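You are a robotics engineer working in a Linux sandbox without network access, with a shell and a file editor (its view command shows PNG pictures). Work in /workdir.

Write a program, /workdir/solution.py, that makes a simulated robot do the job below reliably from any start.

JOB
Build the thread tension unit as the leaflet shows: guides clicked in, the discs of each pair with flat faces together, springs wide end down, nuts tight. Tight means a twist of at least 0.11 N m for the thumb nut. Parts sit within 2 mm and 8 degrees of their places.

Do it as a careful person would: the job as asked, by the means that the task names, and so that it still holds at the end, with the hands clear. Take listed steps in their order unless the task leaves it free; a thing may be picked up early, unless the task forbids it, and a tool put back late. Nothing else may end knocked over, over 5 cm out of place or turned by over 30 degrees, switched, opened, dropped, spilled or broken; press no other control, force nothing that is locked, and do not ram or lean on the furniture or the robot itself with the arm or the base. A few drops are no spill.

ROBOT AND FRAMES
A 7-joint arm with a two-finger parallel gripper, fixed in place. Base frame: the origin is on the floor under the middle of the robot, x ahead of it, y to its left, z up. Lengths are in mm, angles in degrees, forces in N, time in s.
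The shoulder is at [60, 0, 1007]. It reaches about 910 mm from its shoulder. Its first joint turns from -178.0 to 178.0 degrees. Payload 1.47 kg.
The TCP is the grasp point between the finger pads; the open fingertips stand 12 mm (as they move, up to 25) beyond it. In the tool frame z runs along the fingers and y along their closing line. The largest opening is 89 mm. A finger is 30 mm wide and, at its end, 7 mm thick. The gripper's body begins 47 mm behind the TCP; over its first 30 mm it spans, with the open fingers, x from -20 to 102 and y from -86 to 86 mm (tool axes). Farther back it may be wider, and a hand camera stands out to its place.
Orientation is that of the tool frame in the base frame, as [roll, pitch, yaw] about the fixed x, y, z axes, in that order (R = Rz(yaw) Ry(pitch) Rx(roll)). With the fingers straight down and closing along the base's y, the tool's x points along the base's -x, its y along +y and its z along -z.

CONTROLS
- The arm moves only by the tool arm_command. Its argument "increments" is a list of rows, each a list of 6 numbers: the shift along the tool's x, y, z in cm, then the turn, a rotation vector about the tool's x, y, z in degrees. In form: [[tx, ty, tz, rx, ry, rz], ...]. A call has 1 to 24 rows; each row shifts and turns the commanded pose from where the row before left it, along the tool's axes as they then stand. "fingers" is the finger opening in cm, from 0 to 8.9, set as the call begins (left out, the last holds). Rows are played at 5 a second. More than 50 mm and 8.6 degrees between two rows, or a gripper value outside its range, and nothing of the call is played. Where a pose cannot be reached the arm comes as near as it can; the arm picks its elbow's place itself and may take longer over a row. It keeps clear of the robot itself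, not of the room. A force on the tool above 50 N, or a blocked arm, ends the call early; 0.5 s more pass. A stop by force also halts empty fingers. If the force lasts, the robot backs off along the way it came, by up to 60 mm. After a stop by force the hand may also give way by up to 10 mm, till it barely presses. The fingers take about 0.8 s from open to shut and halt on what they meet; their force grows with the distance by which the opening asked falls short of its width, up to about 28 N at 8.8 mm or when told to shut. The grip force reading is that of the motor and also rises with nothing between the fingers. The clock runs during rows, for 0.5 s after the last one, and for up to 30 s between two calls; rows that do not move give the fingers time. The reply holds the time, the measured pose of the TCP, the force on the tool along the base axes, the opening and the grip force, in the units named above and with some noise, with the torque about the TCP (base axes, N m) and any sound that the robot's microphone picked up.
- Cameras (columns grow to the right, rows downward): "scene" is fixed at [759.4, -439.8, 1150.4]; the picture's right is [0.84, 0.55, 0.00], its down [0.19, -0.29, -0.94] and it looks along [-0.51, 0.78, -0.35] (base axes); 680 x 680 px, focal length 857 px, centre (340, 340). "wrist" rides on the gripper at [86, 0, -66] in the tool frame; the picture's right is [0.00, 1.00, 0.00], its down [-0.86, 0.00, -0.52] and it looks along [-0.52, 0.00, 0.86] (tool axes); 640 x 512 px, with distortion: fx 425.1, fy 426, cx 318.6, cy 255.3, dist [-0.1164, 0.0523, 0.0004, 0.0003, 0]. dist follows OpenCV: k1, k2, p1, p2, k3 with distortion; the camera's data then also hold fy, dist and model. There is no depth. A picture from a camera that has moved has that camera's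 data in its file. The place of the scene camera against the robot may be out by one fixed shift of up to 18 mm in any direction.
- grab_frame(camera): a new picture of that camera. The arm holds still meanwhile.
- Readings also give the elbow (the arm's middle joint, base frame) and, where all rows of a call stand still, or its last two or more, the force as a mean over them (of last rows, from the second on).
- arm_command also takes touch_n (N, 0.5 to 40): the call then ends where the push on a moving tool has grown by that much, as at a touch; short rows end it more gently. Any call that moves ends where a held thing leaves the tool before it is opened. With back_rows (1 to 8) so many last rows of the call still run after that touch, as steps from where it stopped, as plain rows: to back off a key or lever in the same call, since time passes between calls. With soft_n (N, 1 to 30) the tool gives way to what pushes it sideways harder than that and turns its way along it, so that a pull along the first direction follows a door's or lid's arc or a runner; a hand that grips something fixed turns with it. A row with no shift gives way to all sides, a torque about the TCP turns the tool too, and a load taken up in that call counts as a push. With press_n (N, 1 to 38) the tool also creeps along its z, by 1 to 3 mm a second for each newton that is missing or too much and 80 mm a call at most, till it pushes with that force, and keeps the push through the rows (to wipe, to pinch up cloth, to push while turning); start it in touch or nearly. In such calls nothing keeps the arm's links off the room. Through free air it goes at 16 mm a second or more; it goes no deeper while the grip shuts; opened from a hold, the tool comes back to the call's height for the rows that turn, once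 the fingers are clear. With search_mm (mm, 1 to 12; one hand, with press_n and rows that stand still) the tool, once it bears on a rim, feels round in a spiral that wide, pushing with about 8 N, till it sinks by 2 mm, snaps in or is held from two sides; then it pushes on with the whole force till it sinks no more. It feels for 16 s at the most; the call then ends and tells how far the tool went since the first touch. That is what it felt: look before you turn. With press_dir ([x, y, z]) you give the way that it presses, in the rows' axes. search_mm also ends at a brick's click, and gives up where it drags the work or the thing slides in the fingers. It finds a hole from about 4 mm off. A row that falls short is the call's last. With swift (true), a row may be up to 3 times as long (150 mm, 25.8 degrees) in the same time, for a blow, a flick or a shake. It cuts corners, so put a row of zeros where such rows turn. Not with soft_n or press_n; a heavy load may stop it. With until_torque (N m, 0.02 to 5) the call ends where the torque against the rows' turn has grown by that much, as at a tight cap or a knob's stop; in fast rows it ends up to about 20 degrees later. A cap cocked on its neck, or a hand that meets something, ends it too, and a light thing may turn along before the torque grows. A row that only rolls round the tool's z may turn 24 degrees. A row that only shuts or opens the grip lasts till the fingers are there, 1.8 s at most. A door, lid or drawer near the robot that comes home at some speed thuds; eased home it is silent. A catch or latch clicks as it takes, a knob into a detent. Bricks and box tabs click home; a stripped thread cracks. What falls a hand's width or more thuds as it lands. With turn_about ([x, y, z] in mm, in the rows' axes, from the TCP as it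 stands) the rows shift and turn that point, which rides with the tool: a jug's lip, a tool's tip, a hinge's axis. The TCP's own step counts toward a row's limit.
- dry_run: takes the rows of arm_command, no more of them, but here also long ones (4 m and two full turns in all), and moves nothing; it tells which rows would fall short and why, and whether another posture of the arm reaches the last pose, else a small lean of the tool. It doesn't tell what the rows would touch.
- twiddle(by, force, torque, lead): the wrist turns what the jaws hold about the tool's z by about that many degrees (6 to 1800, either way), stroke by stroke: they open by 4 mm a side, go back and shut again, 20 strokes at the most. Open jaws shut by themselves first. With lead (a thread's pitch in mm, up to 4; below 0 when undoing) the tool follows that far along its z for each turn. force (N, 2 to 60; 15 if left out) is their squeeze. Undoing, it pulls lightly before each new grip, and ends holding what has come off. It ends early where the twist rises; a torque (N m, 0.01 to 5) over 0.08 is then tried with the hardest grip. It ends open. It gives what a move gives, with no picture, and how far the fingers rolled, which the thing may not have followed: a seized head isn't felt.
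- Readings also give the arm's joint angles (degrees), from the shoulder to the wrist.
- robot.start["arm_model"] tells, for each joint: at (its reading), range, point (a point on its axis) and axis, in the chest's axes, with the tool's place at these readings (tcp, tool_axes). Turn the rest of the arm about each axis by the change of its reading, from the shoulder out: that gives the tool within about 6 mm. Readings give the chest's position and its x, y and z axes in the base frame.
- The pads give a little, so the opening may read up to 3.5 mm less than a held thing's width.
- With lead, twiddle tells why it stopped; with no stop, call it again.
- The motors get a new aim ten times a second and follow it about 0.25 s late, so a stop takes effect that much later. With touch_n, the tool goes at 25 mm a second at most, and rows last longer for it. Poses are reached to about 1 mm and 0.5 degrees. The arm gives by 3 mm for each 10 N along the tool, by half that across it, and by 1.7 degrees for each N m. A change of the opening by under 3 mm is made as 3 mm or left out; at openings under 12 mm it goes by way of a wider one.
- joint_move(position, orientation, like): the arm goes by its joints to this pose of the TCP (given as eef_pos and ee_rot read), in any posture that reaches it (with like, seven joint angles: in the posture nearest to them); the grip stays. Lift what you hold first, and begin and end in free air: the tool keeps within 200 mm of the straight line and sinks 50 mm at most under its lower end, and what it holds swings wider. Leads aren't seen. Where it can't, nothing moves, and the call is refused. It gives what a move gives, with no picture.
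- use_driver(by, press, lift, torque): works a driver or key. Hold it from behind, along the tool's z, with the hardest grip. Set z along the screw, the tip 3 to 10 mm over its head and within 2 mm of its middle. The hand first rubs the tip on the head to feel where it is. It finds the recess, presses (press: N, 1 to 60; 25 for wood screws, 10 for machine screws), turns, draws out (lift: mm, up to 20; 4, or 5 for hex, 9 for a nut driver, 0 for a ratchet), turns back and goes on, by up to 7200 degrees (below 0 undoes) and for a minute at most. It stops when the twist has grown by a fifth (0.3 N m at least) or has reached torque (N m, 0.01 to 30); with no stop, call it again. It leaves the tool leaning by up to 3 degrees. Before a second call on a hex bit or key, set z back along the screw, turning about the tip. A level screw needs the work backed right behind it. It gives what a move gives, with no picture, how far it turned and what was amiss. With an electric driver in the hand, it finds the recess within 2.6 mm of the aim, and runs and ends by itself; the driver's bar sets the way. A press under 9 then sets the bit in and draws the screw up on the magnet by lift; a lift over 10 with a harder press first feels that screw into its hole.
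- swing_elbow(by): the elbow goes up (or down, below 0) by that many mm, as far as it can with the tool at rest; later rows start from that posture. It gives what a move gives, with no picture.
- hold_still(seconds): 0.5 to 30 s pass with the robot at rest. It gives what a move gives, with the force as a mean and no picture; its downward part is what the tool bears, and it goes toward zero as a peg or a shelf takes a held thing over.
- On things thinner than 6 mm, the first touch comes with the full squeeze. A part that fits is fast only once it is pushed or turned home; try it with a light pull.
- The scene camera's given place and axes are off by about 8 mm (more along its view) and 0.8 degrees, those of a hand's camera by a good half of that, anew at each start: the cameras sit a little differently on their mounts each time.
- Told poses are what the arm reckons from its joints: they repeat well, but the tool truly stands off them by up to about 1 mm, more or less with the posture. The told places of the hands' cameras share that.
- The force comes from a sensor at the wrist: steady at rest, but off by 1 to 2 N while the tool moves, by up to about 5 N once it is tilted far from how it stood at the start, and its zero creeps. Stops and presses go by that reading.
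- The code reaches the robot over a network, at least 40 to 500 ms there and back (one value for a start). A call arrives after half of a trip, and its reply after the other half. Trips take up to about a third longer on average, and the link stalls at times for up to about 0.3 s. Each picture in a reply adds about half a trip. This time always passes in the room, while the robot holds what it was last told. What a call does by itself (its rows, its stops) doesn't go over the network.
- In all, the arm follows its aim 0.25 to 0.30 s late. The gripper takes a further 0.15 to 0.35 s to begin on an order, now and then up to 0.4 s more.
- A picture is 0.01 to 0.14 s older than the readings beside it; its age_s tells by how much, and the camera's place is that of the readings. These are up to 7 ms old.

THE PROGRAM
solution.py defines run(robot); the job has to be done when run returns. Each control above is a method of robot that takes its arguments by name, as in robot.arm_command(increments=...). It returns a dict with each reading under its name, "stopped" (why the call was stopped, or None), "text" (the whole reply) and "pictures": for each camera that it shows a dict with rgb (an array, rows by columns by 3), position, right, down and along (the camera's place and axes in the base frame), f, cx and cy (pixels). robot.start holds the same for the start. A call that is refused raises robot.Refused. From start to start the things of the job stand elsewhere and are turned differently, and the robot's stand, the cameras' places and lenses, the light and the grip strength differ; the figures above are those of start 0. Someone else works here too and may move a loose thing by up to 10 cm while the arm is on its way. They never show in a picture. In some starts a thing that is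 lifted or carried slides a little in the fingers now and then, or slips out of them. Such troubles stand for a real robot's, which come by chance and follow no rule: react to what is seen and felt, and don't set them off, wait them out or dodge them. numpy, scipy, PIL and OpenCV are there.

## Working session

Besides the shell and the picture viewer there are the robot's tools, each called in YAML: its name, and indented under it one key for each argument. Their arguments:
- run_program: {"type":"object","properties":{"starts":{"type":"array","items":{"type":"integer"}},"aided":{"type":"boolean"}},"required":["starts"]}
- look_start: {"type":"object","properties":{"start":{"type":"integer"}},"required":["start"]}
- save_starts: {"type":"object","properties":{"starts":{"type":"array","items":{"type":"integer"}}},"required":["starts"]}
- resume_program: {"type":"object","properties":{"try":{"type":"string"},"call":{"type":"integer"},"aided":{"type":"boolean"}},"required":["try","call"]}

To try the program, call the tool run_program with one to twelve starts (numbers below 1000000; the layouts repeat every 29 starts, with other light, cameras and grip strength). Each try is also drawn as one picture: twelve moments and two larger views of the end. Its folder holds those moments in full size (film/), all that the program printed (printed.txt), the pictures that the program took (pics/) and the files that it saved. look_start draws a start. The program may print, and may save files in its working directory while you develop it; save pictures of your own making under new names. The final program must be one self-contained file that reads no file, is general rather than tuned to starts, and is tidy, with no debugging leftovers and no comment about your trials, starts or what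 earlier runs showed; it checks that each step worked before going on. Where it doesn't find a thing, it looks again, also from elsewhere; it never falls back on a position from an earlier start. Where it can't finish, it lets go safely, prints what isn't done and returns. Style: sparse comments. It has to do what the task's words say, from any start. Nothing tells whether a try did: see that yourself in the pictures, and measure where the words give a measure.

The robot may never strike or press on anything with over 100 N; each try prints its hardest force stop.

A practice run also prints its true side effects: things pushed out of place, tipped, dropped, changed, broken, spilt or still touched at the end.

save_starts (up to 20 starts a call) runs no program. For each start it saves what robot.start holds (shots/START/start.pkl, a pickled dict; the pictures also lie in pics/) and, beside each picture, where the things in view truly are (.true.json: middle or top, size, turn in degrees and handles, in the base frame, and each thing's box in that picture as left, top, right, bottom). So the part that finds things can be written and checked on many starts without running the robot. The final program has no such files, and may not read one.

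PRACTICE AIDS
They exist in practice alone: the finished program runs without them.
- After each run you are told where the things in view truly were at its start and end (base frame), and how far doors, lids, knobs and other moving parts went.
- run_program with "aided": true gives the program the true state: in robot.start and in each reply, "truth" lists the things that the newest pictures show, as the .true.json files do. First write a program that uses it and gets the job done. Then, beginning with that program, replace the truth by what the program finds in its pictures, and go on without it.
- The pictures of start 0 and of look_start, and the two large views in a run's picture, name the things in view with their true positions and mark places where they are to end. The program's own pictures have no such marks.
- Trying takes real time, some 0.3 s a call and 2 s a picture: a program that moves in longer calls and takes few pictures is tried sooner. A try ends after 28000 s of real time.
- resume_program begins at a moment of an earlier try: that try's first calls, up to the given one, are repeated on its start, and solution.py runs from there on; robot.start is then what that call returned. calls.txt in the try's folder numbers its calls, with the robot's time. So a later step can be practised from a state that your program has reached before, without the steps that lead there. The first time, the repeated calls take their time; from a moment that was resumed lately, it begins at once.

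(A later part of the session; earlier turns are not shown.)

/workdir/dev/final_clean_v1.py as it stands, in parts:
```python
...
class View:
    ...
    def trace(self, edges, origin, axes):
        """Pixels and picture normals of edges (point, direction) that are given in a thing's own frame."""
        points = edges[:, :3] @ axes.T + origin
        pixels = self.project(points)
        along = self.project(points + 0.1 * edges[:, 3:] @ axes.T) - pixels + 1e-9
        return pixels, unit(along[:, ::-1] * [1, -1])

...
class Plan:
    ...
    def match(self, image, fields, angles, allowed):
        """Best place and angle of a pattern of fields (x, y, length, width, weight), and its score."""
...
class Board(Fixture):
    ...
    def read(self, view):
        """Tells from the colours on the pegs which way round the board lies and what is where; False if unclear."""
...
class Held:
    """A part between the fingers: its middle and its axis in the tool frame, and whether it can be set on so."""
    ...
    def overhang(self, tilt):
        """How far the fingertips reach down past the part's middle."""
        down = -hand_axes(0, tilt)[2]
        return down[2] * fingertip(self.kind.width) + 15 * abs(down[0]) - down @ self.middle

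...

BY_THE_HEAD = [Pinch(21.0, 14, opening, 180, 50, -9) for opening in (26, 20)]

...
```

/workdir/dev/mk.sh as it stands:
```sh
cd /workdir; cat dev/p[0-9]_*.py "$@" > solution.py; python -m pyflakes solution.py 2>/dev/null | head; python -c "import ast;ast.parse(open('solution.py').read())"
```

View /workdir/dev/chk043.png

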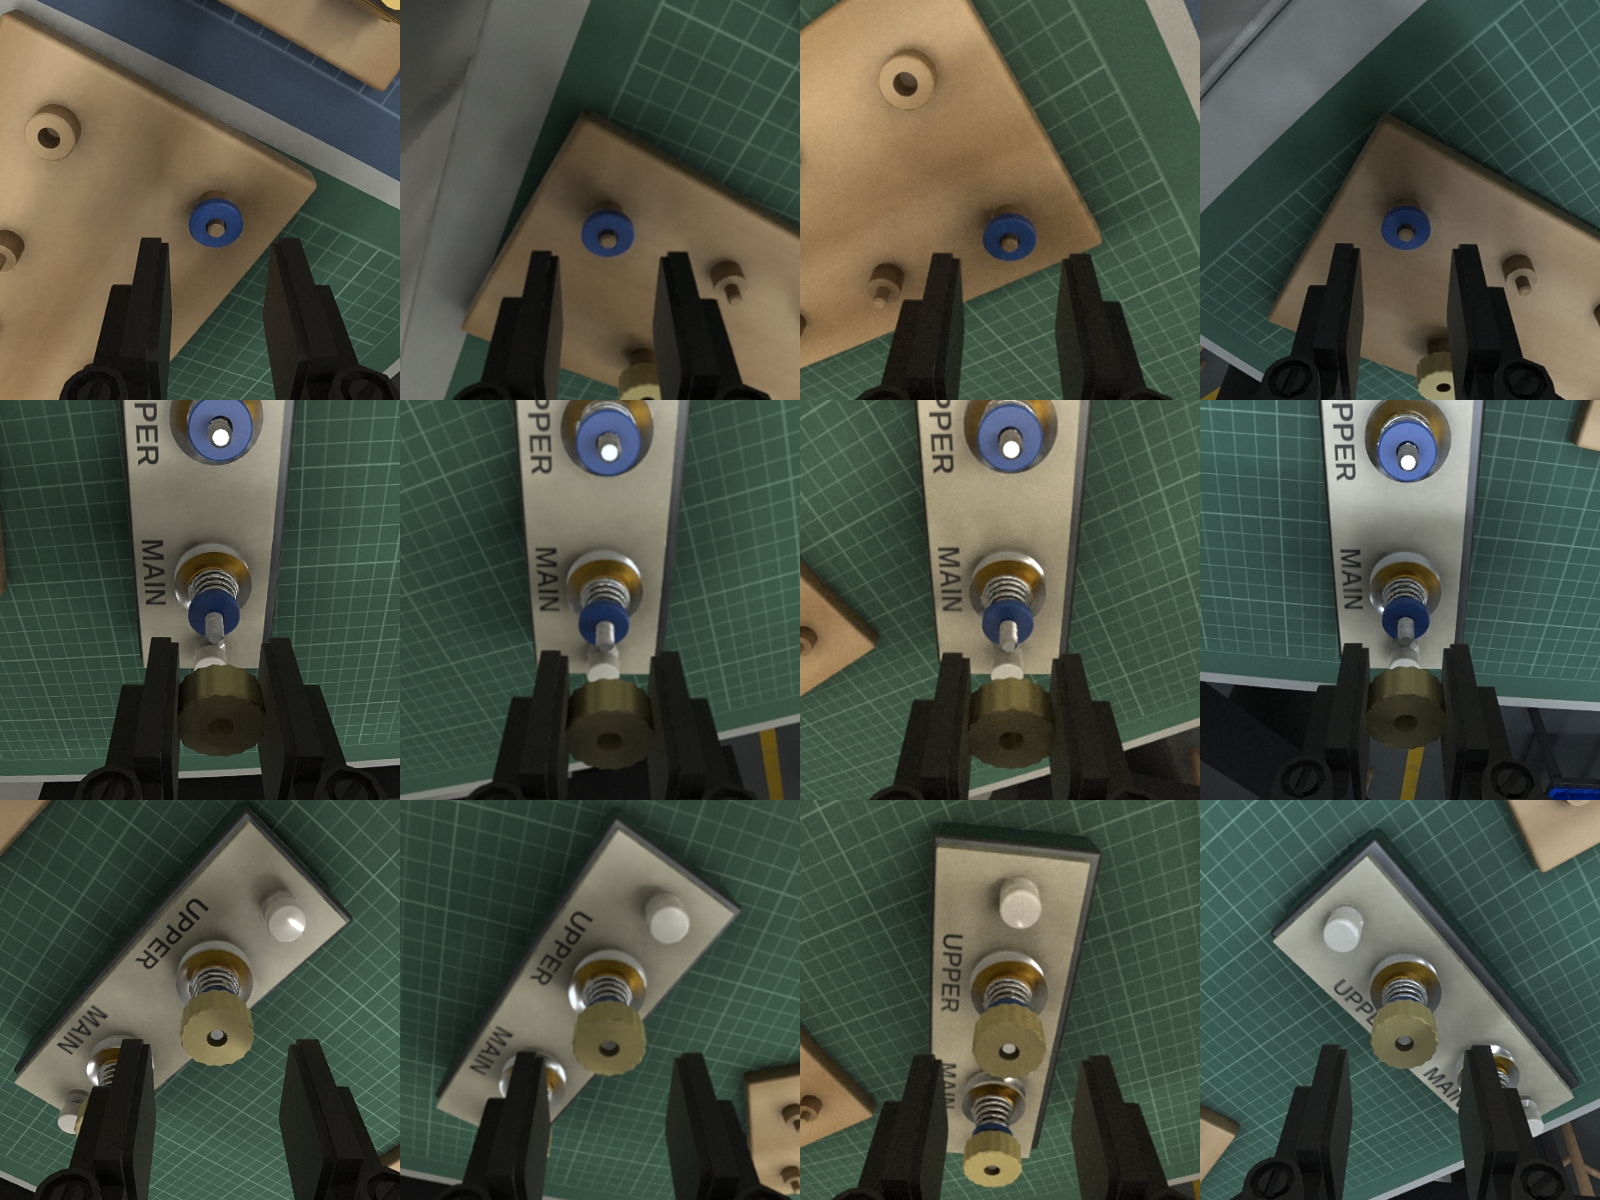

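```bash
cd /workdir && grep -n -i -B8 -A6 "above 50\|50 N\|force on the tool" runs/029_start61/trace.txt | cut -c1-260 | head -50; sh dev/mk.sh dev/dbg.py
```

```text
128-  #204 arm {'touch_n': 5} [258.0, 422.1, 778.0] F [-0.1, -0.6, 0.1] w 39.9  
129-   held lower disc [-0.53 -0.   17.03] -0.0 30.1
130-#211 pic30 line_up<set_on_post [365.  293.9 863.5] [71.  0.] w 30.1 t 296 q [-32.   0. -27.]
131-   fit refit [362.45 261.78  85.86  -0.13] 0.85 162
132-   fit measure [ 0.81 -0.42] 0.89 56
133-  #213 arm {'touch_n': 5.5} [364.6, 293.4, 830.5] F [-0.1, -0.3, -0.2] w 30.1  
134-   lowered [364.86 293.2  839.4 ] 8.9
135-  #214 arm {'touch_n': 6} [365.0, 293.9, 801.0] F [-2.1, -2.9, 8.7] w 30.1  
136:  #215 arm {} [364.6, 294.2, 800.4] F [-3.76, -5.44, 18.47] w 38.8 stopped in row 1: the force on the tool passed its limit at 55 N (the readings are from after the stop); the commanded pose is now the measured one 
137-#217 pic31 see_home<finish [364.8 293.6 865.6] [71.  0.] w 28.7 t 307 q [-36.  -0. -27.]
138-   fit sits [-0.15 -0.03  0.14] 0.81 75
139-== fit ['lower disc', -1] call 217
140-#221 pic32 take_from_peg<fetch [456.3 147.7 813.2] [29.  0.] w 39.5 t 311 q [-47.  11. -17.]
141-   fit refit [511.31  79.81 148.67   0.56] 0.82 290
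142-  #223 arm {'touch_n': 5} [456.5, 148.0, 778.0] F [-0.2, 0.0, 0.0] w 39.5  
```

run_program:
  starts: [317]

```text
start 317: the program ran to its end; ended at 906 s after 427 calls; force stops 0; side effects: none; picture: runs/044_start317/film.png
truly, at the start (base frame, mm): tension block middle [403.0, 309.0, 780.0], turned -162.0 degrees; felt washer middle [242.0, 496.0, 763.0], turned 144.0 degrees; tension disc middle [252.0, 415.0, 760.0], turned 144.0 degrees; tension disc middle [162.0, 480.0, 763.0], turned 144.0 degrees; brass collar middle [286.0, 464.0, 763.0], turned 144.0 degrees; cone spring middle [296.0, 383.0, 768.0], turned 144.0 degrees; stop washer middle [197.0, 528.0, 763.0], turned 144.0 degrees; felt washer middle [540.0, 163.0, 763.0], turned 132.0 degrees; tension disc middle [548.0, 244.0, 760.0], turned 132.0 degrees; tension disc middle [621.0, 162.0, 763.0], turned 132.0 degrees; brass collar middle [503.0, 204.0, 763.0], turned 132.0 degrees; cone spring middle [576.0, 122.0, 768.0], turned 132.0 degrees; stop washer middle [613.0, 81.0, 763.0], turned 132.0 degrees; thumb nut middle [207.0, 447.0, 768.0], turned 144.0 degrees; thread guide middle [115.0, 417.0, 747.0], turned -52.0 degrees; thumb nut middle [584.0, 203.0, 768.0], turned 132.0 degrees
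truly, at the end (base frame, mm): tension block middle [403.0, 309.0, 780.0], turned -162.0 degrees; tension disc middle [374.0, 297.0, 780.0], turned 123.0 degrees; tension disc middle [375.0, 297.0, 785.0], turned 92.0 degrees; brass collar middle [375.0, 297.0, 787.0], turned 109.0 degrees; cone spring middle [375.0, 297.0, 797.0], turned 108.0 degrees; stop washer middle [375.0, 297.0, 806.0], turned 115.0 degrees; tension disc middle [433.0, 317.0, 780.0], turned 153.0 degrees; tension disc middle [433.0, 317.0, 785.0], turned 153.0 degrees; brass collar middle [434.0, 317.0, 787.0], turned 139.0 degrees; cone spring middle [433.0, 317.0, 797.0], turned 123.0 degrees; thumb nut middle [374.0, 297.0, 815.0], turned 67.0 degrees; thread guide middle [339.0, 285.0, 781.0], turned -73.0 degrees; thumb nut middle [433.0, 316.0, 815.0], turned 130.0 degrees; thread guide middle [468.0, 328.0, 781.0], turned 120.0 degrees; tension unit leaflet middle [556.0, 453.0, 885.0], turned -42.0 degrees; peg board middle [580.0, 163.0, 754.0], turned -48.0 degrees
```

```bash
cd /workdir && cat > solution.py <<'E'
def run(robot):
    print({k: v for k, v in robot.start.items() if k not in ('pictures', 'arm_model', 'text')})
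E
grep -n "==\|pic" runs/044_start317/trace.txt | grep "==" ; sed -n '/== fit \[.felt washer., -1/,/== fit \[.upper disc., 1/p' runs/044_start317/trace.txt | cut -c1-170
```

```text
21:== fit ['guide', 1] call 43
55:== fit ['guide', -1] call 96
75:== fit ['felt washer', 1] call 126
89:== fit ['felt washer', -1] call 147
103:== fit ['lower disc', 1] call 168
117:== fit ['lower disc', -1] call 189
131:== fit ['upper disc', 1] call 208
145:== fit ['upper disc', -1] call 229
159:== fit ['brass collar', 1] call 248
173:== fit ['brass collar', -1] call 267
192:== fit ['cone spring', 1] call 291
206:== fit ['cone spring', -1] call 310
220:== fit ['stop washer', 1] call 328
234:== fit ['stop washer', -1] call 346
248:== fit ['thumb nut', 1] call 365
266:== fit ['thumb nut', -1] call 393
== fit ['felt washer', -1] call 147
#151 pic24 take_from_peg<fetch [539.2 162.4 814.9] [12. -0.] w 26.9 t 222 q [-16.   8.   1.]
   fit refit [580.44 162.54 131.75   0.3 ] 0.84 437
  #153 arm {'touch_n': 5} [539.9, 163.1, 778.6] F [0.0, -0.1, -0.1] w 26.9  
   held felt washer [-0.25  0.   15.1 ] -0.1 17.2
#160 pic25 line_up<set_on_post [433.3 316.3 861.4] [18. -0.] w 17.2 t 234 q [-7.  2. 21.]
   fit refit [403.67 306.67 198.23  -0.12] 0.82 153
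   fit measure [-0.14  1.58] 0.59 37
  #164 arm {'touch_n': 5.5} [433.7, 316.6, 832.0] F [0.1, -0.2, -0.2] w 17.2  
   lowered [433.37 316.46 837.48] 5.5
  #165 arm {'touch_n': 6} [433.7, 316.2, 803.8] F [0.3, 0.5, -0.5] w 17.2  
#168 pic26 see_home<finish [433.7 316.6 864.6] [18.  0.] w 26.9 t 247 q [-7.  2. 21.]
   fit refit [404.19 306.87 198.16   0.42] 0.91 157
   fit sits [-0.03  0.35  0.05] 0.82 67
== fit ['lower disc', 1] call 168
#172 pic27 take_from_peg<fetch [251.2 415.8 813.8] [54.  0.] w 39.9 t 250 q [ 3. -1. 12.]
   fit refit [247.01 456.27 324.18   0.7 ] 0.74 396
  #174 arm {'touch_n': 5} [251.2, 415.7, 777.4] F [-0.1, -0.3, -0.2] w 39.9  
   held lower disc [ 0.42  0.   16.4 ] 0.1 30.0
#181 pic28 line_up<set_on_post [374.2 296.6 863.3] [33.  0.] w 30.0 t 261 q [-5.  0. 10.]
   fit refit [403.87 306.76 198.15   0.41] 0.89 149
   fit measure [0.38 0.41] 0.87 55
  #185 arm {'touch_n': 5.5} [374.0, 296.8, 829.5] F [0.1, 0.0, -0.1] w 30.0  
   lowered [374.04 296.85 839.31] 9.8
  #186 arm {'touch_n': 6} [374.1, 296.8, 803.3] F [-0.3, -0.2, -0.2] w 30.0  
#189 pic29 see_home<finish [374.2 296.5 863.3] [33.  0.] w 38.9 t 275 q [-4. -0. 10.]
   fit refit [403.97 306.77 198.15   0.26] 0.91 151
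   fit sits [-0.39 -0.23  0.16] 0.81 75
== fit ['lower disc', -1] call 189
#193 pic30 take_from_peg<fetch [548.2 244.3 812.7] [12. -0.] w 38.9 t 279 q [-13.   8.   9.]
   fit refit [580.47 162.76 131.81   0.33] 0.85 277
  #195 arm {'touch_n': 5} [548.0, 244.5, 776.5] F [0.0, -0.4, -0.2] w 38.9  
   held lower disc [-0.02  0.   16.37] -0.1 30.0
#202 pic31 line_up<set_on_post [432.9 316.9 861.8] [33. -0.] w 30.0 t 290 q [-6.  2.  6.]
   fit refit [403.72 306.86 198.23   0.14] 0.85 163
   fit measure [ 0.09 -0.58] 0.76 55
  #204 arm {'touch_n': 5.5} [433.5, 316.8, 829.6] F [-0.2, -0.2, -0.3] w 30.0  
   lowered [433.21 316.58 839.01] 9.4
  #205 arm {'touch_n': 6} [433.4, 316.7, 802.8] F [-0.1, 0.0, -0.3] w 30.0  
#208 pic32 see_home<finish [433.  316.6 863.4] [33. -0.] w 38.9 t 302 q [-8.  2.  5.]
   fit refit [403.64 306.8  198.22   0.32] 0.86 162
   fit sits [-0.28  0.27  0.15] 0.87 75
== fit ['upper disc', 1] call 208
```

resume_program:
  try: "043_start317"
  call: 220

```text
start 317: the program ran to its end; ended at 320 s after 0 calls; force stops 1, the hardest at 50 N; side effects: none; picture: runs/045_start317/film.png
truly, at the start (base frame, mm): tension block middle [403.0, 309.0, 780.0], turned -162.0 degrees; felt washer middle [242.0, 496.0, 763.0], turned 144.0 degrees; tension disc middle [252.0, 415.0, 760.0], turned 144.0 degrees; tension disc middle [162.0, 480.0, 763.0], turned 144.0 degrees; brass collar middle [286.0, 464.0, 763.0], turned 144.0 degrees; cone spring middle [296.0, 383.0, 768.0], turned 144.0 degrees; stop washer middle [197.0, 528.0, 763.0], turned 144.0 degrees; felt washer middle [540.0, 163.0, 763.0], turned 132.0 degrees; tension disc middle [548.0, 244.0, 760.0], turned 132.0 degrees; tension disc middle [621.0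, 162.0, 763.0], turned 132.0 degrees; brass collar middle [503.0, 204.0, 763.0], turned 132.0 degrees; cone spring middle [576.0, 122.0, 768.0], turned 132.0 degrees; stop washer middle [613.0, 81.0, 763.0], turned 132.0 degrees; thumb nut middle [207.0, 447.0, 768.0], turned 144.0 degrees; thread guide middle [115.0, 417.0, 747.0], turned -52.0 degrees; thumb nut middle [584.0, 203.0, 768.0], turned 132.0 degrees
truly, at the end (base frame, mm): tension block middle [403.0, 309.0, 780.0], turned -162.0 degrees; tension disc middle [374.0, 297.0, 780.0], turned 121.0 degrees; cone spring middle [296.0, 383.0, 768.0], turned 144.0 degrees; tension disc middle [433.0, 317.0, 780.0], turned 153.0 degrees; tension disc middle [621.0, 162.0, 763.0], turned 132.0 degrees; brass collar middle [503.0, 204.0, 763.0], turned 132.0 degrees; cone spring middle [576.0, 122.0, 768.0], turned 132.0 degrees; stop washer middle [613.0, 81.0, 763.0], turned 132.0 degrees; thread guide middle [339.0, 285.0, 781.0], turned -180.0 degrees; thumb nut middle [584.0, 203.0, 768.0], turned 132.0 degrees; thread guide middle [469.0, 328.0, 781.0], turned 121.0 degrees; tension unit leaflet middle [556.0, 453.0, 885.0], turned -42.0 degrees; peg board middle [580.0, 163.0, 754.0], turned -48.0 degrees; peg board middle [247.0, 456.0, 754.0], turned -36.0 degrees; knurled nut middle [714.0, -10.0, 754.0], turned 135.0 degrees
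{'stopped': None, 'clock': 319.7, 'eef_pos': [433.8, 317.0, 865.7], 'ee_rot': [179.9, -0.1, 33.2], 'contact_force': [-0.2, 0.0, -0.5], 'mean force': [-0.42, -0.22, -0.03], 'ft_torque': [0.0, -0.04, 0.0], 'gripper_width': 38.9, 'gripper_force': 0.1, 'joint angles': [51.7, 11.2, -11.7, 121.1, 2.9, 47.8, 5.0], 'elbow': [135.1, 77.7, 1284.0], "joints allow a turn about the tool's z of": [210.0, -180.0], 'chest position': [-0.2, 0.2, 1007.0], 'chest axes': [[1.0, 0.0, 0.0], [0.0, 1.0, 0.0], [0.0, 0.0, 1.0]], 'stops so far': '1, the hardest at 50 N'}
```

resume_program:
  try: "043_start317"
  call: 164

```text
start 317: the program ran to its end; ended at 243 s after 0 calls; force stops 1, the hardest at 50 N; side effects: tu felt1 is still touched; picture: runs/046_start317/film.png
truly, at the start (base frame, mm): tension block middle [403.0, 309.0, 780.0], turned -162.0 degrees; felt washer middle [242.0, 496.0, 763.0], turned 144.0 degrees; tension disc middle [252.0, 415.0, 760.0], turned 144.0 degrees; tension disc middle [162.0, 480.0, 763.0], turned 144.0 degrees; brass collar middle [286.0, 464.0, 763.0], turned 144.0 degrees; cone spring middle [296.0, 383.0, 768.0], turned 144.0 degrees; stop washer middle [197.0, 528.0, 763.0], turned 144.0 degrees; felt washer middle [540.0, 163.0, 763.0], turned 132.0 degrees; tension disc middle [548.0, 244.0, 760.0], turned 132.0 degrees; tension disc middle [621.0, 162.0, 763.0], turned 132.0 degrees; brass collar middle [503.0, 204.0, 763.0], turned 132.0 degrees; cone spring middle [576.0, 122.0, 768.0], turned 132.0 degrees; stop washer middle [613.0, 81.0, 763.0], turned 132.0 degrees; thumb nut middle [207.0, 447.0, 768.0], turned 144.0 degrees; thread guide middle [115.0, 417.0, 747.0], turned -52.0 degrees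; thumb nut middle [584.0, 203.0, 768.0], turned 132.0 degrees
truly, at the end (base frame, mm): tension block middle [403.0, 309.0, 780.0], turned -162.0 degrees; felt washer middle [374.0, 297.0, 778.0], turned 82.0 degrees; tension disc middle [252.0, 415.0, 760.0], turned 144.0 degrees; cone spring middle [296.0, 383.0, 768.0], turned 144.0 degrees; felt washer middle [434.0, 317.0, 820.0], turned 137.0 degrees; tension disc middle [548.0, 244.0, 760.0], turned 132.0 degrees; tension disc middle [621.0, 162.0, 763.0], turned 132.0 degrees; brass collar middle [503.0, 204.0, 763.0], turned 132.0 degrees; cone spring middle [576.0, 122.0, 768.0], turned 132.0 degrees; stop washer middle [613.0, 81.0, 763.0], turned 132.0 degrees; thumb nut middle [207.0, 447.0, 768.0], turned 144.0 degrees; thread guide middle [339.0, 285.0, 781.0], turned -180.0 degrees; thumb nut middle [584.0, 203.0, 768.0], turned 132.0 degrees; thread guide middle [469.0, 328.0, 781.0], turned 121.0 degrees; tension unit leaflet middle [556.0, 453.0, 885.0], turned -42.0 degrees; peg board middle [580.0, 163.0, 754.0], turned -48.0 degrees
{'stopped': None, 'clock': 242.4, 'eef_pos': [433.6, 317.1, 835.1], 'ee_rot': [-179.9, 0.1, 18.4], 'contact_force': [-0.1, -0.8, -0.5], 'ft_torque': [0.02, -0.03, 0.0], 'gripper_width': 17.2, 'gripper_force': 27.9, 'joint angles': [58.2, 15.0, -18.5, 122.4, 7.0, 43.7, 16.9], 'elbow': [139.1, 96.0, 1276.9], "joints allow a turn about the tool's z of": [190.0, -200.0], 'chest position': [-0.2, 0.2, 1007.0], 'chest axes': [[1.0, 0.0, 0.0], [0.0, 1.0, 0.0], [0.0, 0.0, 1.0]], 'stops so far': '1, the hardest at 50 N'}
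```

resume_program:
  try: "043_start317"
  call: 83

```text
start 317: the program ran to its end; ended at 123 s after 0 calls; force stops 1, the hardest at 50 N; side effects: none; picture: runs/047_start317/film.png
truly, at the start (base frame, mm): tension block middle [403.0, 309.0, 780.0], turned -162.0 degrees; felt washer middle [242.0, 496.0, 763.0], turned 144.0 degrees; tension disc middle [252.0, 415.0, 760.0], turned 144.0 degrees; tension disc middle [162.0, 480.0, 763.0], turned 144.0 degrees; brass collar middle [286.0, 464.0, 763.0], turned 144.0 degrees; cone spring middle [296.0, 383.0, 768.0], turned 144.0 degrees; stop washer middle [197.0, 528.0, 763.0], turned 144.0 degrees; felt washer middle [540.0, 163.0, 763.0], turned 132.0 degrees; tension disc middle [548.0, 244.0, 760.0], turned 132.0 degrees; tension disc middle [621.0, 162.0, 763.0], turned 132.0 degrees; brass collar middle [503.0, 204.0, 763.0], turned 132.0 degrees; cone spring middle [576.0, 122.0, 768.0], turned 132.0 degrees; stop washer middle [613.0, 81.0, 763.0], turned 132.0 degrees; thumb nut middle [207.0, 447.0, 768.0], turned 144.0 degrees; thread guide middle [115.0, 417.0, 747.0], turned -52.0 degrees; thumb nut middle [584.0, 203.0, 768.0], turned 132.0 degrees
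truly, at the end (base frame, mm): tension block middle [403.0, 309.0, 780.0], turned -162.0 degrees; felt washer middle [242.0, 496.0, 763.0], turned 144.0 degrees; tension disc middle [252.0, 415.0, 760.0], turned 144.0 degrees; tension disc middle [162.0, 480.0, 763.0], turned 144.0 degrees; brass collar middle [286.0, 464.0, 763.0], turned 144.0 degrees; cone spring middle [296.0, 383.0, 768.0], turned 144.0 degrees; stop washer middle [197.0, 528.0, 763.0], turned 144.0 degrees; felt washer middle [540.0, 163.0, 763.0], turned 132.0 degrees; tension disc middle [548.0, 244.0, 760.0], turned 132.0 degrees; tension disc middle [621.0, 162.0, 763.0], turned 132.0 degrees; brass collar middle [503.0, 204.0, 763.0], turned 132.0 degrees; cone spring middle [576.0, 122.0, 768.0], turned 132.0 degrees; stop washer middle [613.0, 81.0, 763.0], turned 132.0 degrees; thumb nut middle [207.0, 447.0, 768.0], turned 144.0 degrees; thread guide middle [339.0, 286.0, 782.0], turned -180.0 degrees; thumb nut middle [584.0, 203.0, 768.0], turned 132.0 degrees
{'stopped': None, 'clock': 122.7, 'eef_pos': [345.1, 265.3, 839.9], 'ee_rot': [-180.0, 39.9, -74.7], 'contact_force': [-0.8, 0.8, 1.6], 'ft_torque': [-0.23, -0.14, -0.06], 'gripper_width': 22.5, 'gripper_force': 0.0, 'joint angles': [42.4, -3.0, -15.3, 149.2, 62.5, 44.1, 51.0], 'elbow': [95.1, 14.0, 1301.9], "joints allow a turn about the tool's z of": [120.0, -220.0], 'chest position': [-0.2, 0.2, 1007.0], 'chest axes': [[1.0, 0.0, 0.0], [0.0, 1.0, 0.0], [0.0, 0.0, 1.0]], 'stops so far': '1, the hardest at 50 N'}
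```

```bash
cd /workdir && sed -n '21,75p' runs/044_start317/trace.txt | cut -c1-200; awk '$1>=78 && $1<=95' runs/044_start317/calls.txt | tr '\n' ';'
```

```text
== fit ['guide', 1] call 43
#46 pic13 look_at<search_near [109.1 381.7 821.8] [83. 25.] w 88.8 t 63 q [ 21.  43. -33.]
   fit recognise [114.9  416.75 127.34  -1.16] 0.85 142
   fit recognise [114.93 415.54 131.62  20.87] 0.64 141
   fit recognise [104.63 416.59  26.52 -33.68] 0.47 160
   fit recognise [111.59 420.8    0.   -90.  ] 0.61 123
  TROUBLE travel there is no clear way for the arm
#50 pic14 take_loose<fetch [113.8 418.1 796.6] [127.   0.] w 25.6 t 68 q [ 21.  -6. -40.]
   fit take_loose [114.77 416.81 127.64  -0.  ] 0.91 115
  #52 arm {'touch_n': 4} [113.6, 418.5, 766.1] F [0.1, -0.3, 0.0] w 25.6  
   held guide [-2.05 -0.   19.05] 90.0 14.1
   NOTE lay_out
  #60 arm {'touch_n': 3} [485.7, 51.4, 766.4] F [0.1, -0.3, 0.0] w 14.1  
  #66 arm {} [447.1, 44.2, 821.5] F [-0.78, -0.38, 0.96] w 88.8  
#67 pic15 look_at<search_near [447.1  44.2 821.5] [ 7. 25.] w 88.8 t 96 q [-29. -38.  28.]
   fit recognise [488.51  51.44 222.38   0.2 ] 0.9 162
   fit recognise [489.02  51.95 222.33  23.61] 0.71 146
   fit recognise [488.02  50.87 222.08 -18.04] 0.54 169
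   fit recognise [483.23  46.31   0.   -90.  ] 0.49 127
#71 pic16 take_loose<fetch [474.   37.9 798.6] [43. 50.] w 26.0 t 101 q [-38. -68.  12.]
   fit take_loose [488.5   51.34 222.31   0.  ] 0.86 153
  #73 arm {'touch_n': 4} [473.8, 37.2, 768.7] F [-2.1, 0.2, 2.8] w 26.0  
   held guide [-3.53 -0.   29.53] -40.1 13.7
#79 pic17 line_up<set_in_hole [350.3 265.9 838.7] [-60. -40.] w 13.7 t 114 q [-53.  56.  43.]
   fit refit [404.2  306.2  198.23   0.58] 0.89 141
   fit measure [0.05 1.68] 0.69 99
  #83 arm {'touch_n': 4} [350.9, 265.9, 807.2] F [-0.4, 1.1, 1.2] w 13.7 TOUCH 
  #85 arm {'touch_n': 4} [351.0, 265.8, 805.8] F [-0.8, 1.1, 1.3] w 13.7  
   lowered [350.48 266.11 808.5 ] 2.7
  #91 arm {} [340.0, 284.8, 853.5] F [-0.18, -0.19, -0.08] w 0.0  
  #92 arm {'touch_n': 4} [340.6, 284.9, 818.6] F [-0.1, -0.3, 0.4] w 0.0 TOUCH 
   top 1.2
  #93 arm {'press_n': 15} [340.5, 285.1, 817.1] F [-3.99, -3.58, 13.86] w 0.0  {'heard': 'snap'}
  #95 arm {'touch_n': 4} [340.3, 284.1, 817.3] F [-0.1, 0.2, 0.0] w 0.0 TOUCH 
== fit ['guide', -1] call 96
#100 pic18 look_at<search_near [564.9   4.9 831. ] [1. 5.] w 88.8 t 148 q [-51.  28. -20.]
   fit recognise [584.04   5.59 154.66   0.46] 0.85 168
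   fit recognise [584.35   5.63 148.69  33.31] 0.6 151
   fit recognise [574.65  11.23 148.13 -13.59] 0.47 144
   fit recognise [580.21   9.01   0.   -90.  ] 0.37 135
#104 pic19 take_loose<fetch [565.9  14.3 798.4] [-26.  50.] w 25.6 t 153 q [-29.  44.  11.]
   fit take_loose [583.91   5.74 154.72  -0.  ] 0.88 154
  #106 arm {'touch_n': 4} [565.7, 15.3, 768.7] F [-0.6, -0.1, 0.7] w 25.6  
   held guide [-3.32  0.   29.59] -39.9 14.1
  #112 arm {} [457.7, 346.3, 838.9] F [0.28, -0.28, -0.84] w 14.1  
#113 pic20 line_up<set_in_hole [457.7 346.3 838.9] [120. -40.] w 14.1 t 167 q [ -1. -37. -46.]
   fit refit [403.71 307.12 197.99   0.2 ] 0.95 138
   fit measure [0.02 0.65] 0.81 94
  #115 arm {'touch_n': 4} [457.4, 346.6, 805.6] F [0.5, -0.1, -0.6] w 14.1  
   lowered [457.62 346.77 808.37] 2.8
  #122 arm {'touch_n': 4} [468.6, 328.1, 818.6] F [0.1, 0.1, 0.7] w 0.0 TOUCH 
   top 1.5
  #123 arm {'press_n': 15} [469.0, 328.0, 817.1] F [-4.11, -3.68, 13.22] w 0.0  {'heard': 'snap'}
  #125 arm {'touch_n': 4} [468.7, 327.5, 817.2] F [-0.2, -0.1, 0.4] w 0.0 TOUCH 
== fit ['felt washer', 1] call 126
78 113.7 s arm_command;79 113.9 s grab_frame;80 115.6 s arm_command;81 116.5 s arm_command;82 118.0 s arm_command;83 120.4 s arm_command;84 123.7 s arm_command;85 124.6 s arm_command;86 126.3 s arm_command;87 127.2 s arm_command;88 127.4 s dry_run;89 128.2 s arm_command;90 131.9 s arm_command;91 133.2 s arm_command;92 138.1 s arm_command;93 139.9 s arm_command;94 141.2 s arm_command;95 142.5 s arm_command;
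```

resume_program:
  try: "043_start317"
  call: 82

```text
start 317: the program ran to its end; ended at 121 s after 0 calls; force stops 1, the hardest at 50 N; side effects: tu base is still touched; picture: runs/048_start317/film.png
truly, at the start (base frame, mm): tension block middle [403.0, 309.0, 780.0], turned -162.0 degrees; felt washer middle [242.0, 496.0, 763.0], turned 144.0 degrees; tension disc middle [252.0, 415.0, 760.0], turned 144.0 degrees; tension disc middle [162.0, 480.0, 763.0], turned 144.0 degrees; brass collar middle [286.0, 464.0, 763.0], turned 144.0 degrees; cone spring middle [296.0, 383.0, 768.0], turned 144.0 degrees; stop washer middle [197.0, 528.0, 763.0], turned 144.0 degrees; felt washer middle [540.0, 163.0, 763.0], turned 132.0 degrees; tension disc middle [548.0, 244.0, 760.0], turned 132.0 degrees; tension disc middle [621.0, 162.0, 763.0], turned 132.0 degrees; brass collar middle [503.0, 204.0, 763.0], turned 132.0 degrees; cone spring middle [576.0, 122.0, 768.0], turned 132.0 degrees; stop washer middle [613.0, 81.0, 763.0], turned 132.0 degrees; thumb nut middle [207.0, 447.0, 768.0], turned 144.0 degrees; thread guide middle [115.0, 417.0, 747.0], turned -52.0 degrees; thumb nut middle [584.0, 203.0, 768.0], turned 132.0 degrees
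truly, at the end (base frame, mm): tension block middle [403.0, 309.0, 780.0], turned -162.0 degrees; felt washer middle [242.0, 496.0, 763.0], turned 144.0 degrees; tension disc middle [252.0, 415.0, 760.0], turned 144.0 degrees; tension disc middle [162.0, 480.0, 763.0], turned 144.0 degrees; brass collar middle [286.0, 464.0, 763.0], turned 144.0 degrees; cone spring middle [296.0, 383.0, 768.0], turned 144.0 degrees; stop washer middle [197.0, 528.0, 763.0], turned 144.0 degrees; felt washer middle [540.0, 163.0, 763.0], turned 132.0 degrees; tension disc middle [548.0, 244.0, 760.0], turned 132.0 degrees; tension disc middle [621.0, 162.0, 763.0], turned 132.0 degrees; brass collar middle [503.0, 204.0, 763.0], turned 132.0 degrees; cone spring middle [576.0, 122.0, 768.0], turned 132.0 degrees; stop washer middle [613.0, 81.0, 763.0], turned 132.0 degrees; thumb nut middle [207.0, 447.0, 768.0], turned 144.0 degrees; thread guide middle [339.0, 286.0, 782.0], turned -180.0 degrees; thumb nut middle [584.0, 203.0, 768.0], turned 132.0 degrees
{'stopped': None, 'clock': 121.1, 'eef_pos': [345.2, 264.6, 804.7], 'ee_rot': [-180.0, 39.9, -74.7], 'contact_force': [-0.9, 1.0, 1.9], 'mean force': [-0.82, 0.97, 1.94], 'ft_torque': [-0.24, -0.14, -0.06], 'gripper_width': 22.5, 'gripper_force': 0.1, 'joint angles': [42.9, 3.8, -15.3, 148.3, 69.8, 43.0, 42.7], 'elbow': [121.1, 36.7, 1296.0], "joints allow a turn about the tool's z of": [130.0, -210.0], 'chest position': [-0.2, 0.2, 1007.0], 'chest axes': [[1.0, 0.0, 0.0], [0.0, 1.0, 0.0], [0.0, 0.0, 1.0]], 'stops so far': '1, the hardest at 50 N'}
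```

resume_program:
  try: "043_start317"
  call: 74

```text
start 317: the program ran to its end; ended at 106 s after 0 calls; force stops 0; side effects: tu guide0 is still touched; picture: runs/049_start317/film.png
truly, at the start (base frame, mm): tension block middle [403.0, 309.0, 780.0], turned -162.0 degrees; felt washer middle [242.0, 496.0, 763.0], turned 144.0 degrees; tension disc middle [252.0, 415.0, 760.0], turned 144.0 degrees; tension disc middle [162.0, 480.0, 763.0], turned 144.0 degrees; brass collar middle [286.0, 464.0, 763.0], turned 144.0 degrees; cone spring middle [296.0, 383.0, 768.0], turned 144.0 degrees; stop washer middle [197.0, 528.0, 763.0], turned 144.0 degrees; felt washer middle [540.0, 163.0, 763.0], turned 132.0 degrees; tension disc middle [548.0, 244.0, 760.0], turned 132.0 degrees; tension disc middle [621.0, 162.0, 763.0], turned 132.0 degrees; brass collar middle [503.0, 204.0, 763.0], turned 132.0 degrees; cone spring middle [576.0, 122.0, 768.0], turned 132.0 degrees; stop washer middle [613.0, 81.0, 763.0], turned 132.0 degrees; thumb nut middle [207.0, 447.0, 768.0], turned 144.0 degrees; thread guide middle [115.0, 417.0, 747.0], turned -52.0 degrees; thumb nut middle [584.0, 203.0, 768.0], turned 132.0 degrees
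truly, at the end (base frame, mm): tension block middle [403.0, 309.0, 780.0], turned -162.0 degrees; felt washer middle [242.0, 496.0, 763.0], turned 144.0 degrees; tension disc middle [252.0, 415.0, 760.0], turned 144.0 degrees; tension disc middle [162.0, 480.0, 763.0], turned 144.0 degrees; brass collar middle [286.0, 464.0, 763.0], turned 144.0 degrees; cone spring middle [296.0, 383.0, 768.0], turned 144.0 degrees; stop washer middle [197.0, 528.0, 763.0], turned 144.0 degrees; felt washer middle [540.0, 163.0, 763.0], turned 132.0 degrees; tension disc middle [548.0, 244.0, 760.0], turned 132.0 degrees; tension disc middle [621.0, 162.0, 763.0], turned 132.0 degrees; brass collar middle [503.0, 204.0, 763.0], turned 132.0 degrees; cone spring middle [576.0, 122.0, 768.0], turned 132.0 degrees; stop washer middle [613.0, 81.0, 763.0], turned 132.0 degrees; thumb nut middle [207.0, 447.0, 768.0], turned 144.0 degrees; thread guide middle [495.0, 43.0, 747.0], turned -48.0 degrees; thumb nut middle [584.0, 203.0, 768.0], turned 132.0 degrees
{'stopped': None, 'clock': 106.3, 'eef_pos': [480.5, 29.2, 768.1], 'ee_rot': [-179.7, -50.2, 42.0], 'contact_force': [-2.0, 0.0, 2.7], 'mean force': [-1.97, 0.08, 2.68], 'ft_torque': [-0.2, 0.03, -0.16], 'gripper_width': 13.7, 'gripper_force': 27.5, 'joint angles': [11.5, 45.5, -36.6, 144.2, -64.1, -74.0, 10.5], 'elbow': [300.1, 16.7, 1182.0], "joints allow a turn about the tool's z of": [180.0, -200.0], 'chest position': [-0.2, 0.2, 1007.0], 'chest axes': [[1.0, 0.0, 0.0], [0.0, 1.0, 0.0], [0.0, 0.0, 1.0]]}
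```

resume_program:
  try: "043_start317"
  call: 81

```text
start 317: the program ran to its end; ended at 119 s after 0 calls; force stops 1, the hardest at 50 N; side effects: tu guide0 is still touched; picture: runs/050_start317/film.png
truly, at the start (base frame, mm): tension block middle [403.0, 309.0, 780.0], turned -162.0 degrees; felt washer middle [242.0, 496.0, 763.0], turned 144.0 degrees; tension disc middle [252.0, 415.0, 760.0], turned 144.0 degrees; tension disc middle [162.0, 480.0, 763.0], turned 144.0 degrees; brass collar middle [286.0, 464.0, 763.0], turned 144.0 degrees; cone spring middle [296.0, 383.0, 768.0], turned 144.0 degrees; stop washer middle [197.0, 528.0, 763.0], turned 144.0 degrees; felt washer middle [540.0, 163.0, 763.0], turned 132.0 degrees; tension disc middle [548.0, 244.0, 760.0], turned 132.0 degrees; tension disc middle [621.0, 162.0, 763.0], turned 132.0 degrees; brass collar middle [503.0, 204.0, 763.0], turned 132.0 degrees; cone spring middle [576.0, 122.0, 768.0], turned 132.0 degrees; stop washer middle [613.0, 81.0, 763.0], turned 132.0 degrees; thumb nut middle [207.0, 447.0, 768.0], turned 144.0 degrees; thread guide middle [115.0, 417.0, 747.0], turned -52.0 degrees; thumb nut middle [584.0, 203.0, 768.0], turned 132.0 degrees
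truly, at the end (base frame, mm): tension block middle [403.0, 309.0, 780.0], turned -162.0 degrees; felt washer middle [242.0, 496.0, 763.0], turned 144.0 degrees; tension disc middle [252.0, 415.0, 760.0], turned 144.0 degrees; tension disc middle [162.0, 480.0, 763.0], turned 144.0 degrees; brass collar middle [286.0, 464.0, 763.0], turned 144.0 degrees; cone spring middle [296.0, 383.0, 768.0], turned 144.0 degrees; stop washer middle [197.0, 528.0, 763.0], turned 144.0 degrees; felt washer middle [540.0, 163.0, 763.0], turned 132.0 degrees; tension disc middle [548.0, 244.0, 760.0], turned 132.0 degrees; tension disc middle [621.0, 162.0, 763.0], turned 132.0 degrees; brass collar middle [503.0, 204.0, 763.0], turned 132.0 degrees; cone spring middle [576.0, 122.0, 768.0], turned 132.0 degrees; stop washer middle [613.0, 81.0, 763.0], turned 132.0 degrees; thumb nut middle [207.0, 447.0, 768.0], turned 144.0 degrees; thread guide middle [339.0, 286.0, 785.0], turned -178.0 degrees; thumb nut middle [584.0, 203.0, 768.0], turned 132.0 degrees
{'stopped': 'stopped in row 7: the force on the tool passed its limit at 50 N (the readings are from after the stop); the commanded pose is now the measured one', 'clock': 119.2, 'eef_pos': [345.5, 264.5, 804.8], 'ee_rot': [-180.0, 39.9, -74.7], 'contact_force': [-0.6, 0.8, 1.8], 'ft_torque': [-0.26, -0.13, -0.04], 'gripper_width': 13.7, 'gripper_force': 27.9, 'joint angles': [42.8, 3.8, -15.3, 148.3, 69.8, 43.0, 42.8], 'elbow': [121.1, 37.0, 1295.9], "joints allow a turn about the tool's z of": [130.0, -210.0], 'chest position': [-0.2, 0.2, 1007.0], 'chest axes': [[1.0, 0.0, 0.0], [0.0, 1.0, 0.0], [0.0, 0.0, 1.0]], 'stops so far': '1, the hardest at 50 N', 'stopped in row 7': 'the force on the tool passed its limit at 50 N (the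 readings are from after the stop); the commanded pose is now the measured one'}
```

```bash
cd /workdir && cp dev/final_clean_v1.py solution.py; python - <<'E'
import glob,re,numpy as np,sys
sys.path.insert(0,'.')
import solution as S
rows=[]
for f in sorted(glob.glob('runs/0[234]*_start*/trace.txt')):
    if int(f[5:8])<23 or int(f[5:8]) in (25,26,27,28): continue
    L=open(f).read().split('\n'); held=None; feels=[]
    for l in L:
        m=re.match(r'\s+held guide \[(.*?)\] (\S+)',l)
        if m: held=(np.array(m[1].split(),float),float(m[2])); feels=[]
        elif l.startswith('   held'): held=None
        if 'line_up' in l: feels=[]
        if 'touch_n' in l: feels.append(l)
        m=re.match(r'\s+lowered \[(.*?)\] (\S+)',l)
        if m and held:
            h=S.Held(S.GUIDE,held[0],None)
            clear=12-h.overhang(held[1])
            rows.append((clear,float(m[2]),len(feels),'TOUCH' in feels[-1],f[5:].split('/')[0]))
c=np.array([r[:4] for r in rows],float)
print(len(c)); 
for n,v in (('clear',c[:,0]),('depth',c[:,1]),('left',c[:,0]-c[:,1])): print(n,np.percentile(v,[0,5,25,50,75,95,100]).round(2))
print('feels',np.bincount(c[:,2].astype(int)))
print('last touch',c[:,3].mean())
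for r in sorted(rows,key=lambda r:r[0]-r[1])[:12]: print(round(r[0],2),r[1:],)
print([ (round(r[0],1),r[1]) for r in rows if r[3]])
E
```

```text
128
clear [3.11 3.34 3.64 3.87 4.14 4.42 4.76]
depth [1.7 2.2 2.5 2.8 3.  3.3 3.6]
left [0.22 0.41 0.79 1.09 1.38 1.97 2.37]
feels [ 0 90 36  1  1]
last touch 0.0
3.42 (3.2, 1, False, '030_start70')
3.2 (2.9, 1, False, '024_start55')
3.43 (3.1, 1, False, '029_start66')
3.55 (3.2, 1, False, '042_start292')
3.18 (2.8, 1, False, '024_start49')
4.0 (3.6, 1, False, '029_start60')
3.21 (2.8, 1, False, '033_start97')
3.51 (3.1, 1, False, '023_start46')
3.45 (3.0, 1, False, '032_start71')
3.77 (3.3, 1, False, '023_start46')
3.88 (3.4, 1, False, '030_start72')
3.49 (3.0, 4, False, '042_start296')
[]
```

```bash
cd /workdir && grep -l "Pinch(21.0" dev/p*.py && sed -i 's/Pinch(21.0, 14/Pinch(21.5, 14/' dev/p[0-9]_*.py && sh dev/mk.sh && python dev/lint.py && diff dev/final_clean_v1.py solution.py; cp solution.py dev/final_clean_v2.py
```

```text
dev/p4_things.py
unused globals []
unused methods/attrs []
unknown attrs ['LENGTH', 'NAME', 'TOP', 'WIDTH']
long lines []
1105c1105
< BY_THE_HEAD = [Pinch(21.0, 14, opening, 180, 50, -9) for opening in (26, 20)]
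---
> BY_THE_HEAD = [Pinch(21.5, 14, opening, 180, 50, -9) for opening in (26, 20)]
```

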